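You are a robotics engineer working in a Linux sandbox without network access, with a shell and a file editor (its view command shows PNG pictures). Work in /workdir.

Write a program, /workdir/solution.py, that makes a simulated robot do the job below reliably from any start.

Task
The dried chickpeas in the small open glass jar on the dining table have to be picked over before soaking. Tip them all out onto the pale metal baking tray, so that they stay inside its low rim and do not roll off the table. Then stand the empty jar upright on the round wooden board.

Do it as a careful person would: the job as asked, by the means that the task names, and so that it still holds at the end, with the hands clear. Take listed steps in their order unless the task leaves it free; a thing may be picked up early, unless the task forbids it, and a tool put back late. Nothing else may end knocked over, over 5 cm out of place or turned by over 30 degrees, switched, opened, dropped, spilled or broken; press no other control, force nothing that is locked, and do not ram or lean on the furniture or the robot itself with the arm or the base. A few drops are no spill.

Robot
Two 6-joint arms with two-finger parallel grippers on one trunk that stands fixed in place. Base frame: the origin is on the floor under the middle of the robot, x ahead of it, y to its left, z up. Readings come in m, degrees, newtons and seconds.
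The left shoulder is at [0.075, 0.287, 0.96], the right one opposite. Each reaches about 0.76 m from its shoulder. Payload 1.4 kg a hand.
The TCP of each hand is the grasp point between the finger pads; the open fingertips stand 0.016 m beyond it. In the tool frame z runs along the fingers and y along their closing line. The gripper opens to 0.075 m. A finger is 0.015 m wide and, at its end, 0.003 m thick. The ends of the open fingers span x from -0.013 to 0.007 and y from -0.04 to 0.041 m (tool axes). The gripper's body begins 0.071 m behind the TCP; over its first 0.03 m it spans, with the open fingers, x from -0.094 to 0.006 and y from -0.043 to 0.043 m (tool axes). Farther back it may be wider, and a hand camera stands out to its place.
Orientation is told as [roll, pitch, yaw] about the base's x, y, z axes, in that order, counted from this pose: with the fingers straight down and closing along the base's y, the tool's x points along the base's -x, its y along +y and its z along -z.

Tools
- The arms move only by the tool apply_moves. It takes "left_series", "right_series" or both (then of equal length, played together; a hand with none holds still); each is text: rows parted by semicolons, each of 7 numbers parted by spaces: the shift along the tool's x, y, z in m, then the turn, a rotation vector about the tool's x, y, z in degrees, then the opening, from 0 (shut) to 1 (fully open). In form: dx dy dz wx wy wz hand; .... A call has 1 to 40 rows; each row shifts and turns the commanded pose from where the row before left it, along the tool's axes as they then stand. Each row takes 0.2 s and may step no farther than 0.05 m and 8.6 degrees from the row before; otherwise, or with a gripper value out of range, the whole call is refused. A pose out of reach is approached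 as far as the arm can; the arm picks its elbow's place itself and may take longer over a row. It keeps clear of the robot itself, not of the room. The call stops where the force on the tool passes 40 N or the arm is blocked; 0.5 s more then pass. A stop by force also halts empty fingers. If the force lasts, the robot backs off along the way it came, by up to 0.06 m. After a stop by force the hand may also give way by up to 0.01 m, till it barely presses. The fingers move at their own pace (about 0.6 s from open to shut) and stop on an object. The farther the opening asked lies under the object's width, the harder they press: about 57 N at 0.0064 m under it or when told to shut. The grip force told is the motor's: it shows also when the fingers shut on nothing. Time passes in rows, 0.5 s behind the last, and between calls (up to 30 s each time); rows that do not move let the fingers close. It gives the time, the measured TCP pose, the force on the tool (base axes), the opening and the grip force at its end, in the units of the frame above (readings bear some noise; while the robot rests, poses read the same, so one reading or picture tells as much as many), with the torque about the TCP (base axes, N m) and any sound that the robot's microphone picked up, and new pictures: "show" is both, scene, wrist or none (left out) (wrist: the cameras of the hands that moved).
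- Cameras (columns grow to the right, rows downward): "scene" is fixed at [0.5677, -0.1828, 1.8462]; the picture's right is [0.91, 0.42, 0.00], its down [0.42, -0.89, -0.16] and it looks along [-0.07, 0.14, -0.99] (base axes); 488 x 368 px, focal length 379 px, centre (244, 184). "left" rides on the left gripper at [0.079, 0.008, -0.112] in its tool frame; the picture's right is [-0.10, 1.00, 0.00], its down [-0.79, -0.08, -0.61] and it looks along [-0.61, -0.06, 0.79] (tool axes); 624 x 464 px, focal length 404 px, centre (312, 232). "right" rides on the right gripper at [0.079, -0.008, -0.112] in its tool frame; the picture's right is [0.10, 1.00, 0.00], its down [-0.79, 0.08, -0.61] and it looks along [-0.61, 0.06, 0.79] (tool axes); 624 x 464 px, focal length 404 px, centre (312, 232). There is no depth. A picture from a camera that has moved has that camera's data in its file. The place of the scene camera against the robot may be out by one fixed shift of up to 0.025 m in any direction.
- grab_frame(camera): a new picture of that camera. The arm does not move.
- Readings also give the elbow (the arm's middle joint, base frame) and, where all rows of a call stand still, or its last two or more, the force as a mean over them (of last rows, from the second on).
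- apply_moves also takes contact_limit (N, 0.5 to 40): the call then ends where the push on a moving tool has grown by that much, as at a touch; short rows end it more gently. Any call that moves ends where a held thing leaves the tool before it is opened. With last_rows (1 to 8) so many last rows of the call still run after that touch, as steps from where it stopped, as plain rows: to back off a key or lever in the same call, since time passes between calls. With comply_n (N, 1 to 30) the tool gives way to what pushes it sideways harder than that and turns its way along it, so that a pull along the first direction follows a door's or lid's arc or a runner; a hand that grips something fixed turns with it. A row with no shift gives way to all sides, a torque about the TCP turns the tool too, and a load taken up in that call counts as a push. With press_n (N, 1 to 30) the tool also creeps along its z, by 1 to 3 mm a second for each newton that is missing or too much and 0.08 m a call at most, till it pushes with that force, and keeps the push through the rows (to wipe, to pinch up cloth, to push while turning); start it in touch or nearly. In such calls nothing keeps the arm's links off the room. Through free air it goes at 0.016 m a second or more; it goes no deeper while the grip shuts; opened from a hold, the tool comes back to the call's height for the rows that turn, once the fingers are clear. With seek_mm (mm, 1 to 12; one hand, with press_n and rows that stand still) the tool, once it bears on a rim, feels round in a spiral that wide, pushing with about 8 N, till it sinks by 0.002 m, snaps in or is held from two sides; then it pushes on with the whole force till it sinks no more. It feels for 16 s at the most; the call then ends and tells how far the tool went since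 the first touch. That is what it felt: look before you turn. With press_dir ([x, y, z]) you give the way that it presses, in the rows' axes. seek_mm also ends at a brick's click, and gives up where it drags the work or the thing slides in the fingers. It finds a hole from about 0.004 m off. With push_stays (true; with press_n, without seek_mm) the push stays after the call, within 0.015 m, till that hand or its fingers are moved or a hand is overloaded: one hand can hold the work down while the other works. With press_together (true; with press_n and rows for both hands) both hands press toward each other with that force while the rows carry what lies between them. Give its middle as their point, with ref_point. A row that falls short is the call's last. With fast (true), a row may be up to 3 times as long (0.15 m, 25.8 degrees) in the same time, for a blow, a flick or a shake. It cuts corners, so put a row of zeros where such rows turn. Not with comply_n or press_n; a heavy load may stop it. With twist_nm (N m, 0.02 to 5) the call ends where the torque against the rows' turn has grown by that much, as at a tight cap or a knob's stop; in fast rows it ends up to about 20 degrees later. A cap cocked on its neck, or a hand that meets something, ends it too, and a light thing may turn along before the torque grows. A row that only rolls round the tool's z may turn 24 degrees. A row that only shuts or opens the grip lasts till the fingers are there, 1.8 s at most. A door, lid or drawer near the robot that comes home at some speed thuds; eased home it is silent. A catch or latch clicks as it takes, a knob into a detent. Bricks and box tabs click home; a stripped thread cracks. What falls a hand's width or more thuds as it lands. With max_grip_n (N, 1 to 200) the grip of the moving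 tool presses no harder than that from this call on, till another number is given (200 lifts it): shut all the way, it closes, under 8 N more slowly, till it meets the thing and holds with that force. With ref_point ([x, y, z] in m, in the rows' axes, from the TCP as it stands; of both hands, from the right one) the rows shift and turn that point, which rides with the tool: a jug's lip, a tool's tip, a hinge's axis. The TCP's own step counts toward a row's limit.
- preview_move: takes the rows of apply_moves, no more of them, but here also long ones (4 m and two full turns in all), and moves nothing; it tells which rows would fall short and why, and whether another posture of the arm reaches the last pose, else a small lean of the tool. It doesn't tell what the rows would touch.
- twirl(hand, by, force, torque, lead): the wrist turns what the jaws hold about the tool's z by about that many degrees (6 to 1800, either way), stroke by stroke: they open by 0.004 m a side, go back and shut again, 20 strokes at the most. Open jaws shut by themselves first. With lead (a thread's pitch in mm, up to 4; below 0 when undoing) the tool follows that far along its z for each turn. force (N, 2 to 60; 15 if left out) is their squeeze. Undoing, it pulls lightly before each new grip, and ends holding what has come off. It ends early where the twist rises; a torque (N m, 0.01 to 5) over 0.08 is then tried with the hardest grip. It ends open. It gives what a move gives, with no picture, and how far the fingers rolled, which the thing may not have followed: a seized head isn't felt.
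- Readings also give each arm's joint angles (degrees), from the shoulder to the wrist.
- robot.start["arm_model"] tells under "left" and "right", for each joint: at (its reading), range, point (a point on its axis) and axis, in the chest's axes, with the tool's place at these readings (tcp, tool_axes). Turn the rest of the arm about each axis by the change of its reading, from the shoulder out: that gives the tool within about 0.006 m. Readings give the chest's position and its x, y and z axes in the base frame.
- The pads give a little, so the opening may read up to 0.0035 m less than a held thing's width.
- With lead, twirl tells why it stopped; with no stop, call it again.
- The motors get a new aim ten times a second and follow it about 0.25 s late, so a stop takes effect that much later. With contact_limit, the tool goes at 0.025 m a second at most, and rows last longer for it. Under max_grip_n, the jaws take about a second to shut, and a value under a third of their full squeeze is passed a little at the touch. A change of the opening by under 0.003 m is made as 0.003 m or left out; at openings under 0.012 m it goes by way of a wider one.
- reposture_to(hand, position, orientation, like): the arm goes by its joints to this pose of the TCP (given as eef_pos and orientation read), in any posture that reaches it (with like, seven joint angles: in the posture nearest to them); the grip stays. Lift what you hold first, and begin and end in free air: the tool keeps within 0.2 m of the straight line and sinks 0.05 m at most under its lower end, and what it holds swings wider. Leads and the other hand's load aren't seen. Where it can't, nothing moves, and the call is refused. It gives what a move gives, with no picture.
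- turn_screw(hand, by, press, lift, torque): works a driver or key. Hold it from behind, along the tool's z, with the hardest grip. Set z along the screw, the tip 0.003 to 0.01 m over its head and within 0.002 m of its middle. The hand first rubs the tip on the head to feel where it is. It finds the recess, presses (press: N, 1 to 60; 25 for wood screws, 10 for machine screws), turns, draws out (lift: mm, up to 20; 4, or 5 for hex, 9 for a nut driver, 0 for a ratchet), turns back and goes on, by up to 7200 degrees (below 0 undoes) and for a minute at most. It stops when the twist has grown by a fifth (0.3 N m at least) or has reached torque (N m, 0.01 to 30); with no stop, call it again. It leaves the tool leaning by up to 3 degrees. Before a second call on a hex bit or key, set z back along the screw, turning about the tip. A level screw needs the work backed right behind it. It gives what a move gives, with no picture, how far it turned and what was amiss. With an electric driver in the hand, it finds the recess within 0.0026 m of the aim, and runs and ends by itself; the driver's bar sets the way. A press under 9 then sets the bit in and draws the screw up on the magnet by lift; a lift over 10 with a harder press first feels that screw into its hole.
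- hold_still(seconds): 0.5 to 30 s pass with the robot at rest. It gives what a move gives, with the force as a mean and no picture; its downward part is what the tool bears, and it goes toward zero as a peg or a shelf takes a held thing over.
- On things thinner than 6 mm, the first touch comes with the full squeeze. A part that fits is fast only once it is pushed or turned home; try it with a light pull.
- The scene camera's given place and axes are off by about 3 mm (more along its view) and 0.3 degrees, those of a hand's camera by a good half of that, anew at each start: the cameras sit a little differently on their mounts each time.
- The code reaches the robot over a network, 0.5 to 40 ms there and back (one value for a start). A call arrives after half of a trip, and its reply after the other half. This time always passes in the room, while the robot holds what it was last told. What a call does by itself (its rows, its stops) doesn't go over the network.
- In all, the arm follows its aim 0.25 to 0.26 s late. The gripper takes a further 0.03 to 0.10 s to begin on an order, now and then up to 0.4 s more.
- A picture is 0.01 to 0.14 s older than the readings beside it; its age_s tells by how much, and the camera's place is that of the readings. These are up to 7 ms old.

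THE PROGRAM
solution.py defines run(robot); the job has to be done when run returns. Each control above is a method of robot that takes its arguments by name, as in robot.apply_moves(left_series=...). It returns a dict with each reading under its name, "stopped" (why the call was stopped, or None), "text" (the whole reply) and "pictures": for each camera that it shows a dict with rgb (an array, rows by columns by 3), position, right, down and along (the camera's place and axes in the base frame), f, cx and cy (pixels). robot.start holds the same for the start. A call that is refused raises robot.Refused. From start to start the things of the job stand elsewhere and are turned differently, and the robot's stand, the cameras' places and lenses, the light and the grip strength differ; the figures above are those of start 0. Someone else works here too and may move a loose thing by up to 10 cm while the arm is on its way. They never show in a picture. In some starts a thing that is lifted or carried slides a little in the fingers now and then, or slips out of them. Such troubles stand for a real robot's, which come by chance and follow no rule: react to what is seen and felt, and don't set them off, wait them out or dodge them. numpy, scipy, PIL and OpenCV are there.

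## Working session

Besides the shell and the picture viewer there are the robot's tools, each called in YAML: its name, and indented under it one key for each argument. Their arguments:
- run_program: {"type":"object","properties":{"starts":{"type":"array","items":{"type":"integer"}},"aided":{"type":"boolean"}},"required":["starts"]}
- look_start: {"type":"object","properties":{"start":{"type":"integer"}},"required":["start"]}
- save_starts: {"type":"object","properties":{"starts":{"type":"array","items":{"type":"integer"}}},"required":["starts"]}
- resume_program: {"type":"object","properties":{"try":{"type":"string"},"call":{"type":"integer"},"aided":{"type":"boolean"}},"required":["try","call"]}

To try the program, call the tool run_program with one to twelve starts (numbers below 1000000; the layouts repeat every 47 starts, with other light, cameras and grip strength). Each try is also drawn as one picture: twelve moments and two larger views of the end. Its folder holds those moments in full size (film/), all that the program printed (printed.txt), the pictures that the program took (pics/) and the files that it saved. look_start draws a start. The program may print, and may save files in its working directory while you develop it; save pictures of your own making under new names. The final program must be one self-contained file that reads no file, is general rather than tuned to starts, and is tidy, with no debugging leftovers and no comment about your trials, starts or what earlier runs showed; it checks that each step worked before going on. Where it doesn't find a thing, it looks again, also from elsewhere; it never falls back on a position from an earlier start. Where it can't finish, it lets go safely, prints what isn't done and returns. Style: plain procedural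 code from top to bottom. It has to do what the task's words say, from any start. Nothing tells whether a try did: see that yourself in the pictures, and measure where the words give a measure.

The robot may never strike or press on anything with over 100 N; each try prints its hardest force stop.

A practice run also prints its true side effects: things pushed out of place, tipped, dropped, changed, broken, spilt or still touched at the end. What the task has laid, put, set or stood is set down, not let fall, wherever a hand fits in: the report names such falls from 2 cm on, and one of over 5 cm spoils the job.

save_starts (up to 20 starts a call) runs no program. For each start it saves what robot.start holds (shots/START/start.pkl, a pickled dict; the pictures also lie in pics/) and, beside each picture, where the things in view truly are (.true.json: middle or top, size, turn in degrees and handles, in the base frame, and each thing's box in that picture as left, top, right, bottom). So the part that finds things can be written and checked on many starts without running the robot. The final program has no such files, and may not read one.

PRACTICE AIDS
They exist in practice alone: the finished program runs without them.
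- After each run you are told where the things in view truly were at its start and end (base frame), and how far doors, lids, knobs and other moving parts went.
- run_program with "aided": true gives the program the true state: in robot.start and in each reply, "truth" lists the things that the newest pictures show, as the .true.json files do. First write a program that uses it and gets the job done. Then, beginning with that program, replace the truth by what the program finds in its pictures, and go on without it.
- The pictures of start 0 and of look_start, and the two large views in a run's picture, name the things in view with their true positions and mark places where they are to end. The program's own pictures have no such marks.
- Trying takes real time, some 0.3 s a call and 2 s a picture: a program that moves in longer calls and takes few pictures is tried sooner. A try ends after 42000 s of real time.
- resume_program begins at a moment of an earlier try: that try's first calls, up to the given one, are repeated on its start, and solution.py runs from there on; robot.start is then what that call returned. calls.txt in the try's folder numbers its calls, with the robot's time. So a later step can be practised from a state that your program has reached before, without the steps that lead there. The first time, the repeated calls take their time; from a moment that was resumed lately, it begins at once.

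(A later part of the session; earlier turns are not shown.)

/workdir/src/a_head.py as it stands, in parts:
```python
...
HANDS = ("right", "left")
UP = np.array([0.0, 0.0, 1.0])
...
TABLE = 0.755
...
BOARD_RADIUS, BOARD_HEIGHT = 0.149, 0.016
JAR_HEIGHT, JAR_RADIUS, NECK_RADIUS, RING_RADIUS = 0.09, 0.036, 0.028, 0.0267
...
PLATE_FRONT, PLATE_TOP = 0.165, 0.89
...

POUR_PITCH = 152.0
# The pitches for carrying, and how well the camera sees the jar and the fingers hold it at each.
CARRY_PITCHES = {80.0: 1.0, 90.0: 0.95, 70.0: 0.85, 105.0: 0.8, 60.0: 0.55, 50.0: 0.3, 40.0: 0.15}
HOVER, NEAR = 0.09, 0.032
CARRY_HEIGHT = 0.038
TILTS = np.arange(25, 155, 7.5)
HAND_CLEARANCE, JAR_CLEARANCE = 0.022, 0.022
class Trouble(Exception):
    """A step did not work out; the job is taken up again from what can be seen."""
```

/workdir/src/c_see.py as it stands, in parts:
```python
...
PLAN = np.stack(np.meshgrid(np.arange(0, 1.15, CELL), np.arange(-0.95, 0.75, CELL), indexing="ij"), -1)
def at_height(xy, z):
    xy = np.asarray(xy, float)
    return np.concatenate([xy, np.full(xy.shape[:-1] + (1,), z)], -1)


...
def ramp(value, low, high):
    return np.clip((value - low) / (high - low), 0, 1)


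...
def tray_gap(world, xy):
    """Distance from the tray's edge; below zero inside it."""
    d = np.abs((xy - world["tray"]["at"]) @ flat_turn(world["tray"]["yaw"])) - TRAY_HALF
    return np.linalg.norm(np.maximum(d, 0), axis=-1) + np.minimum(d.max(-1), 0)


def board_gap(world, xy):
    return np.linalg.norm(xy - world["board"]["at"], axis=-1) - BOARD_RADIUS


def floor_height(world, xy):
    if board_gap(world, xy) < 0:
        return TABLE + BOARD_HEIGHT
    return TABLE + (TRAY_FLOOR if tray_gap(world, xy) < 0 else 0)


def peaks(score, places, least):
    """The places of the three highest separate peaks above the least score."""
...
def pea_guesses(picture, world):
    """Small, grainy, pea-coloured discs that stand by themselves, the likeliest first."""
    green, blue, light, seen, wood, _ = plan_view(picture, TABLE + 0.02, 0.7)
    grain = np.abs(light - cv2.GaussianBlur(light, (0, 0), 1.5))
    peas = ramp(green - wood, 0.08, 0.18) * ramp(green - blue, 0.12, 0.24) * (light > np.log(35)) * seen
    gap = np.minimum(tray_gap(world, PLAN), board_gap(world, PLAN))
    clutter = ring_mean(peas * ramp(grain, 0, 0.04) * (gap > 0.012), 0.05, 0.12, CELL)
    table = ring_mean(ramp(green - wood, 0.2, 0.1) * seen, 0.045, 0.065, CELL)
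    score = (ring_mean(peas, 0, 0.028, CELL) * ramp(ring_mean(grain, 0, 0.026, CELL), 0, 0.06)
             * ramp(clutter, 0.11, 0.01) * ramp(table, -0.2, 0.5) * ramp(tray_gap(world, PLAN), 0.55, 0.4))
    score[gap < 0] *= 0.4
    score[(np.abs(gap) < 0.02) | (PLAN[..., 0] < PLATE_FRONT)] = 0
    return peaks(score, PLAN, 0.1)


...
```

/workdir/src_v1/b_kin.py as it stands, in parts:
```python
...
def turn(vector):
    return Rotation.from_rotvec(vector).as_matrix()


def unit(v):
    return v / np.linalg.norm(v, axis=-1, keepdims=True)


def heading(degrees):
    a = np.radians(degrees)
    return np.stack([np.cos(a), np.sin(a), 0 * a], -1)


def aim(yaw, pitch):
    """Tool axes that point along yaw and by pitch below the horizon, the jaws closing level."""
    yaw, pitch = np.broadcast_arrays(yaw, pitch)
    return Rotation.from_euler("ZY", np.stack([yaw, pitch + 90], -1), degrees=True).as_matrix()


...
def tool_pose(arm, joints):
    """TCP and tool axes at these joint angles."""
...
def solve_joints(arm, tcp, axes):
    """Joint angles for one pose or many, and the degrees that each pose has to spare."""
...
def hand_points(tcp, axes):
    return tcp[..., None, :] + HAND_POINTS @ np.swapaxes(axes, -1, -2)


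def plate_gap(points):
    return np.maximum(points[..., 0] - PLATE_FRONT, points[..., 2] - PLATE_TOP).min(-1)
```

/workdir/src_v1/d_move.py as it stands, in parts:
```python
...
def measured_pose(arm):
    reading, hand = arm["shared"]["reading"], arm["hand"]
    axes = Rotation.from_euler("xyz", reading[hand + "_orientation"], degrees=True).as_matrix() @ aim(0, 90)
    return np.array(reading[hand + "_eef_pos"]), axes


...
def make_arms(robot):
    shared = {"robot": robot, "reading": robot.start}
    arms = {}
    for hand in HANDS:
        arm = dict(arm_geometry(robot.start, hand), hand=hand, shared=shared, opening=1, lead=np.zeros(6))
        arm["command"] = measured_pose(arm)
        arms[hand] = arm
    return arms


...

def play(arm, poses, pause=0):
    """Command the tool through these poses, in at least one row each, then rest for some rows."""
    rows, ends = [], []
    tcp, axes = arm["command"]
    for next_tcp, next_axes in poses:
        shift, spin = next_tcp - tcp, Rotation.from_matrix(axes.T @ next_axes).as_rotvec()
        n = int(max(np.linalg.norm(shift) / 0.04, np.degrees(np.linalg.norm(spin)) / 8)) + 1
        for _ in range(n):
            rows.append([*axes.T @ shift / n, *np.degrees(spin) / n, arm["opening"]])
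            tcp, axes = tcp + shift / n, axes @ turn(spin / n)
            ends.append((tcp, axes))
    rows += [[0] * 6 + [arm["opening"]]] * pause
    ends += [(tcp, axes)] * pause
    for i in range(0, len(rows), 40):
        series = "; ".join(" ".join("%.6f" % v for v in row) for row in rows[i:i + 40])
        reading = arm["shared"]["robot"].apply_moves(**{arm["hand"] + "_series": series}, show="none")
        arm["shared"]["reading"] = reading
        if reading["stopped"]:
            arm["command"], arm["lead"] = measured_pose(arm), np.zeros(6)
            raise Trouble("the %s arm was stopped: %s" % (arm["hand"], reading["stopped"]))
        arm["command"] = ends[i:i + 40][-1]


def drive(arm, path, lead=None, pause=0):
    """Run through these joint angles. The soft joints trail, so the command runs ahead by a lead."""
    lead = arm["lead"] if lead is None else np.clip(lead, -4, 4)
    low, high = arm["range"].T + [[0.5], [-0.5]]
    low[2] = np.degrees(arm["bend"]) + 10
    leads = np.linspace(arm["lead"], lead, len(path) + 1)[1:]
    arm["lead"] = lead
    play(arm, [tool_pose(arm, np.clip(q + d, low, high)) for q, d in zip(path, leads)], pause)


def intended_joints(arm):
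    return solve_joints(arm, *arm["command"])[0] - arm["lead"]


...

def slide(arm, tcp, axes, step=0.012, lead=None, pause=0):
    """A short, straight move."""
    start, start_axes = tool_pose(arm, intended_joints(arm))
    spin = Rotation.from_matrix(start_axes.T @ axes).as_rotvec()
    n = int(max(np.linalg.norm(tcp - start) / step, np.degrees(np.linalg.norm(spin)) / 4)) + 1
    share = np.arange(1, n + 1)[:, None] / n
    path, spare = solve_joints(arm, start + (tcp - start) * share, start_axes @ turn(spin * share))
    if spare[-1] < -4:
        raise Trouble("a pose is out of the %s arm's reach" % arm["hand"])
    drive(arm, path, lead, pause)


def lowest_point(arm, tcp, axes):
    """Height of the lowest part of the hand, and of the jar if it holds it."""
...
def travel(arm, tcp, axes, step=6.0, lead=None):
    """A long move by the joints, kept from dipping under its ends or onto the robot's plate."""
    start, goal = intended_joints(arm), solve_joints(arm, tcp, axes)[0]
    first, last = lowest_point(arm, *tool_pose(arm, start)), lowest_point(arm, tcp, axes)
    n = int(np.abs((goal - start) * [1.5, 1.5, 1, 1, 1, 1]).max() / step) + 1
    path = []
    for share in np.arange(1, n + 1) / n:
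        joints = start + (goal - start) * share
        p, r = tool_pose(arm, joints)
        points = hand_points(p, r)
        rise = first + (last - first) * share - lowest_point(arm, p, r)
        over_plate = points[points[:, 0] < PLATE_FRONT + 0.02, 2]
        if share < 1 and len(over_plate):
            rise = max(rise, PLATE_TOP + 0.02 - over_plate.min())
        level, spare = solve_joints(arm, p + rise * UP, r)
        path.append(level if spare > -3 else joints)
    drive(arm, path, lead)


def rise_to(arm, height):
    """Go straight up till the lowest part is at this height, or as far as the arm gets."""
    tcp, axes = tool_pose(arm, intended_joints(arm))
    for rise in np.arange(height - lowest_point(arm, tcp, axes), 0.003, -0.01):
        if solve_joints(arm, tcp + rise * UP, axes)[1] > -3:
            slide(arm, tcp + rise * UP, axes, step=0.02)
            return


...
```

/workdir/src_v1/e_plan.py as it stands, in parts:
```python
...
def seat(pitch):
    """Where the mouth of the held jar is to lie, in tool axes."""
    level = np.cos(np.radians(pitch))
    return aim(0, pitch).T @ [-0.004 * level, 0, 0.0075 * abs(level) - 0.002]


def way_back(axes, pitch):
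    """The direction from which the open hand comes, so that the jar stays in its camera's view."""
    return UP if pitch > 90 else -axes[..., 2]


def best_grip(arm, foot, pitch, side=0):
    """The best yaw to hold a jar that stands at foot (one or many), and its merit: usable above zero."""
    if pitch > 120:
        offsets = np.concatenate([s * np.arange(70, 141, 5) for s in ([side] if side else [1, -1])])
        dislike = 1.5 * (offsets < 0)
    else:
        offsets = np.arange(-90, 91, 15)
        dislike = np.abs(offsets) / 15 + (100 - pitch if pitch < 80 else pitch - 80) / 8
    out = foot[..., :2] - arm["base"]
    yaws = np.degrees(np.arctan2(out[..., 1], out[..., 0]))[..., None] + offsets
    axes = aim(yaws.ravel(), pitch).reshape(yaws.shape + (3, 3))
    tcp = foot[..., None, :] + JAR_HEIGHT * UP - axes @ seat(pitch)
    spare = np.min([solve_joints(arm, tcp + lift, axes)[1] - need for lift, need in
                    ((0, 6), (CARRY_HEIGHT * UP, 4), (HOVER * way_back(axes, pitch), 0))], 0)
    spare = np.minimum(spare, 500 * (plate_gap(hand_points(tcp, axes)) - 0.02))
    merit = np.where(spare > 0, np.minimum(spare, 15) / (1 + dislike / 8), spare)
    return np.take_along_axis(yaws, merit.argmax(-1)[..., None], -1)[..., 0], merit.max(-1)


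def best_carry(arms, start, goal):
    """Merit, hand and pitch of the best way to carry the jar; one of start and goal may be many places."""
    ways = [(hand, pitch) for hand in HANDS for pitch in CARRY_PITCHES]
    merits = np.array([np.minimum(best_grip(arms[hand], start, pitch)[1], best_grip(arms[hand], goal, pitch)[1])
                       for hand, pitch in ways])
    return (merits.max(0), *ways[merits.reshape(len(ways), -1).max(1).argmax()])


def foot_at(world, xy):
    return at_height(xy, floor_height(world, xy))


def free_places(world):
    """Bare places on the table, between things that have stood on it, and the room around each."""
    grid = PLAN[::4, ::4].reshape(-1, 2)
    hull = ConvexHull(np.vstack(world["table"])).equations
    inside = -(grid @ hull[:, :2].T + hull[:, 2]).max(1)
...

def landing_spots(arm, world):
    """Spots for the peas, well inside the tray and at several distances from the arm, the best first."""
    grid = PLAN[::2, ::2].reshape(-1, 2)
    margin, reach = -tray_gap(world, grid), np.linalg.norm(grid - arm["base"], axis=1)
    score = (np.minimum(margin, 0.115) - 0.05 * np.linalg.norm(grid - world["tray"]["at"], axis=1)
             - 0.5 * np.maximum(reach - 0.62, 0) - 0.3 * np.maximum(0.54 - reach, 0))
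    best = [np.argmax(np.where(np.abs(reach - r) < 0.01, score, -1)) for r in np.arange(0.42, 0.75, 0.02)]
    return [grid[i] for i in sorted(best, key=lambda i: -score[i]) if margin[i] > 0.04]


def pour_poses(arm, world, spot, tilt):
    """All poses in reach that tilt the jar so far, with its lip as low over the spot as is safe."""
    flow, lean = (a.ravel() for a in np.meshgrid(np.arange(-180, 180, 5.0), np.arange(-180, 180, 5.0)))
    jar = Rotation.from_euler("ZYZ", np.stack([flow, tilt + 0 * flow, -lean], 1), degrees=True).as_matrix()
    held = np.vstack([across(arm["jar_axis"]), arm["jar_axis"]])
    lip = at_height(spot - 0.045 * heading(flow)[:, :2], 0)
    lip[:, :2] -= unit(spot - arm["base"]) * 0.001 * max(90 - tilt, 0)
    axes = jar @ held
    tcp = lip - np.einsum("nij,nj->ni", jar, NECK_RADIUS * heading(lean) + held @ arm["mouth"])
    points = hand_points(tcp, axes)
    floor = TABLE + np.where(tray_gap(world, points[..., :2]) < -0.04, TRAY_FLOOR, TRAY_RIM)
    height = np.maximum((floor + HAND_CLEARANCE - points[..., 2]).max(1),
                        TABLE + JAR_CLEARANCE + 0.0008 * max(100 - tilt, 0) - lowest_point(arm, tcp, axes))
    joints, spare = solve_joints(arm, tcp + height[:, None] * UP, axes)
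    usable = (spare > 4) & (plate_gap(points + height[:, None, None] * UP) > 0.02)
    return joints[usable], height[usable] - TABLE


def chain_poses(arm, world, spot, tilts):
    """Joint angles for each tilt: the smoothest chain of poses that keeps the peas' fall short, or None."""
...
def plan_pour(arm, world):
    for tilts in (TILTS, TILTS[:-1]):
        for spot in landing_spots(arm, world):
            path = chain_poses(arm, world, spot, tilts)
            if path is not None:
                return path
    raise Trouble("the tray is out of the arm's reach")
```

```bash
cd /workdir; python3 - <<'E'
def sub(f,a,b):
    s=open(f).read(); assert s.count(a)==1,(f,a,s.count(a)); open(f,'w').write(s.replace(a,b))
sub('src/c_see.py','return peaks(score, PLAN, 0.1)','return peaks(score, PLAN, max(0.08, 0.5 * score.max()))')

f='src/d_move.py'
sub(f,'''opening=1, lead=np.zeros(6))''','''opening=1, lead=np.zeros(6), way_up=[])''')
s=open(f).read()
i=s.index('def play'); j=s.index('def drive')
s=s[:i]+'''def send_rows(arm, rows):
    series = "; ".join(" ".join("%.6f" % v for v in row) for row in rows)
    reading = arm["shared"]["robot"].apply_moves(**{arm["hand"] + "_series": series}, show="none")
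    arm["shared"]["reading"] = reading
    if reading["stopped"]:
        arm["command"], arm["lead"] = measured_pose(arm), np.zeros(6)
        raise Trouble("the %s arm was stopped: %s" % (arm["hand"], reading["stopped"]))


def work_fingers(arm, openings):
    """Go through these openings with the arm at rest."""
    arm["opening"] = openings[-1]
    send_rows(arm, [[0] * 6 + [opening] for opening in openings])


def play(arm, poses):
    """Command the tool through these poses, in at least one row each."""
    rows, ends = [], []
    tcp, axes = arm["command"]
    for next_tcp, next_axes in poses:
        shift, spin = next_tcp - tcp, Rotation.from_matrix(axes.T @ next_axes).as_rotvec()
        n = int(max(np.linalg.norm(shift) / 0.04, np.degrees(np.linalg.norm(spin)) / 8)) + 1
        for _ in range(n):
            rows.append([*axes.T @ shift / n, *np.degrees(spin) / n, arm["opening"]])
            tcp, axes = tcp + shift / n, axes @ turn(spin / n)
            ends.append((tcp, axes))
    for i in range(0, len(rows), 40):
        send_rows(arm, rows[i:i + 40])
        arm["command"] = ends[i:i + 40][-1]


'''+s[j:]
i=s.index('def rise_to')
s=s[:i]+'''def withdraw(arm, direction, distance):
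    """Go straight this way, as far as the arm gets."""
    tcp, axes = tool_pose(arm, intended_joints(arm))
    for length in np.arange(distance, 0.003, -0.01):
        if solve_joints(arm, tcp + length * direction, axes)[1] > -3:
            slide(arm, tcp + length * direction, axes, step=0.016)
            return


def rise_to(arm, height):
    withdraw(arm, UP, height - lowest_point(arm, *measured_pose(arm)))


def park(arm):
    """Draw the empty hand back over its own shoulder, clear of the table and the other arm."""
    yaw = PARK_YAW[arm["hand"]]
    tcp = at_height(arm["base"], PLATE_TOP + 0.22) + 0.2 * heading(yaw)
    if np.linalg.norm(measured_pose(arm)[0] - tcp) > 0.03:
        rise_to(arm, TABLE + JAR_HEIGHT + 0.05)
        travel(arm, tcp, aim(yaw, 55), step=7.5, lead=np.zeros(6))
'''
s=s.replace('def drive(arm, path, lead=None, pause=0):','def drive(arm, path, lead=None):').replace('zip(path, leads)], pause)','zip(path, leads)])')
s=s.replace('step=0.012, lead=None, pause=0):','step=0.012, lead=None):').replace('drive(arm, path, lead, pause)','drive(arm, path, lead)')
open(f,'w').write(s)
sub('src/a_head.py','POUR_PITCH = 152.0\n','PARK_YAW = {"right": -60.0, "left": 10.0}\nPOUR_PITCH = 152.0\n')

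f='src/e_plan.py'
s=open(f).read()
i=s.index('def way_back'); j=s.index('def landing_spots')
s=s[:i]+'''def way_back(axes, pitch):
    """The direction from which the open hand comes, so that the jar stays in its camera's view."""
    if pitch > 90:
        return UP
    return axes @ turn([0, np.radians(max(35 - pitch / 2, 0)), 0]) @ [0, 0, -1]


def best_grip(arm, foot, pitch, side=0):
    """The best yaw to hold a jar that stands at foot (one or many), and its merit: usable above zero."""
    if pitch > 120:
        offsets = np.concatenate([s * np.arange(70, 141, 5) for s in ([side] if side else [1, -1])])
        liking, enough = np.where(offsets > 0, 1, 0.84), 15
    else:
        offsets = np.arange(-90, 91, 15)
        liking, enough = 1 / (1 + np.abs(offsets) / 120), 10
    out = foot[..., :2] - arm["base"]
    yaws = np.degrees(np.arctan2(out[..., 1], out[..., 0]))[..., None] + offsets
    axes = aim(yaws.ravel(), pitch).reshape(yaws.shape + (3, 3))
    tcp = foot[..., None, :] + JAR_HEIGHT * UP - axes @ seat(pitch)
    spare = np.min([solve_joints(arm, tcp + lift, axes)[1] - need for lift, need in
                    ((0, 6), (CARRY_HEIGHT * UP, 4), (HOVER * way_back(axes, pitch), 0))], 0)
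    spare = np.minimum(spare, 500 * (plate_gap(hand_points(tcp, axes)) - 0.02))
    merit = np.where(spare > 0, np.minimum(spare, enough) * liking, spare)
    return np.take_along_axis(yaws, merit.argmax(-1)[..., None], -1)[..., 0], merit.max(-1)


def best_carry(arms, start, goals, liking):
    """The merit of carrying the jar from start (one or many) to any goal; the best hand, pitch and goal."""
    merits, ways = [], []
    for hand in HANDS:
        for pitch, quality in CARRY_PITCHES.items():
            at_goals = best_grip(arms[hand], goals, pitch)[1] * liking
            merits.append(quality * np.minimum(best_grip(arms[hand], start, pitch)[1], at_goals.max()))
            ways.append((hand, pitch, goals[at_goals.argmax()]))
    return np.max(merits, 0), ways[np.argmax([merit.max() for merit in merits])]


def foot_at(world, xy):
    return at_height(xy, floor_height(world, xy))


def board_places(world):
    """Places for the jar around the board's middle, and the liking for each."""
    offsets = np.vstack([[0, 0]] + [r * heading(np.arange(0, 360, 30))[:, :2] for r in (0.02, 0.04)])
    return at_height(world["board"]["at"] + offsets, TABLE + BOARD_HEIGHT), 1 - 6 * np.linalg.norm(offsets, axis=1)


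def stations(arms, world):
    """Bare places on the table from which the job can go on, and the liking for each.

    Table is taken to be only where the jar has stood, and between things that have stood on it."""
    grid = PLAN[::4, ::4].reshape(-1, 2)
    hull = ConvexHull(np.vstack(world["table"])).equations
    inside = np.append(0.012 - (grid @ hull[:, :2].T + hull[:, 2]).max(1), np.ones(len(world["stood"])))
    grid = np.vstack([grid] + world["stood"])
    room = np.min([inside, tray_gap(world, grid), board_gap(world, grid)], 0) - JAR_RADIUS
    places, room = at_height(grid[room > 0.008], TABLE), room[room > 0.008]
    if not len(places):
        raise Trouble("there is no bare place on the table")
    if world["emptied"]:
        onward = best_carry(arms, places, *board_places(world))[0]
    else:
        onward = best_grip(arms["right"], places, POUR_PITCH)[1] - 3
    if onward.max() <= 0:
        onward = np.full(len(places), 1.0)
    liking = ramp(onward, 0, 8) * ramp(room, 0, 0.05)
    return places[liking > 0], liking[liking > 0] / liking.max()


'''+s[j:]
s=s.replace('''    lip = at_height(spot - 0.045 * heading(flow)[:, :2], 0)
    lip[:, :2] -= unit(spot - arm["base"]) * 0.001 * max(90 - tilt, 0)
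''','''    out = spot - arm["base"]
    short = max(np.linalg.norm(out) - 0.58, 0) * ramp(tilt, 100, 40)
    lip = at_height(spot - short * unit(out), 0) + heading(flow) * np.interp(tilt, [60, 110], [0.03, -0.045])
''')
s=s.replace('''    height = np.maximum((floor + HAND_CLEARANCE - points[..., 2]).max(1),
                        TABLE + JAR_CLEARANCE + 0.0008 * max(100 - tilt, 0) - lowest_point(arm, tcp, axes))
''','''    clearance = np.interp(tilt, [70, 100], [CARRY_HEIGHT, JAR_CLEARANCE])
    height = np.maximum((floor + HAND_CLEARANCE - points[..., 2]).max(1),
                        TABLE + clearance - lowest_point(arm, tcp, axes))
''')
s=s.replace('''    for tilts in (TILTS, TILTS[:-1]):
        for spot in landing_spots(arm, world):
            path = chain_poses(arm, world, spot, tilts)
            if path is not None:
                return path
''','''    """The tilts and their joint angles; where the arm falls short, the first or last tilts are left out."""
    for tilts in (TILTS, TILTS[2:], TILTS[2:-1]):
        for spot in landing_spots(arm, world):
            path = chain_poses(arm, world, spot, tilts)
            if path is not None:
                return tilts, path
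''')
open(f,'w').write(s)
E
python3 - <<'E'
import sys; sys.path.insert(0,'/workdir/dev')
from src import *
for p in (40.,50.,60.,70.,80.): print(p, way_back(aim(0,p),p), np.degrees(np.arcsin(way_back(aim(0,p),p)[2])))
E
```

```text
40.0 [-0.574  0.     0.819] 54.99999999999999
50.0 [-0.5    0.     0.866] 59.999999999999986
60.0 [-0.423  0.     0.906] 65.00000000000003
70.0 [-0.342  0.     0.94 ] 70.0
80.0 [-0.174  0.     0.985] 80.00000000000003
```

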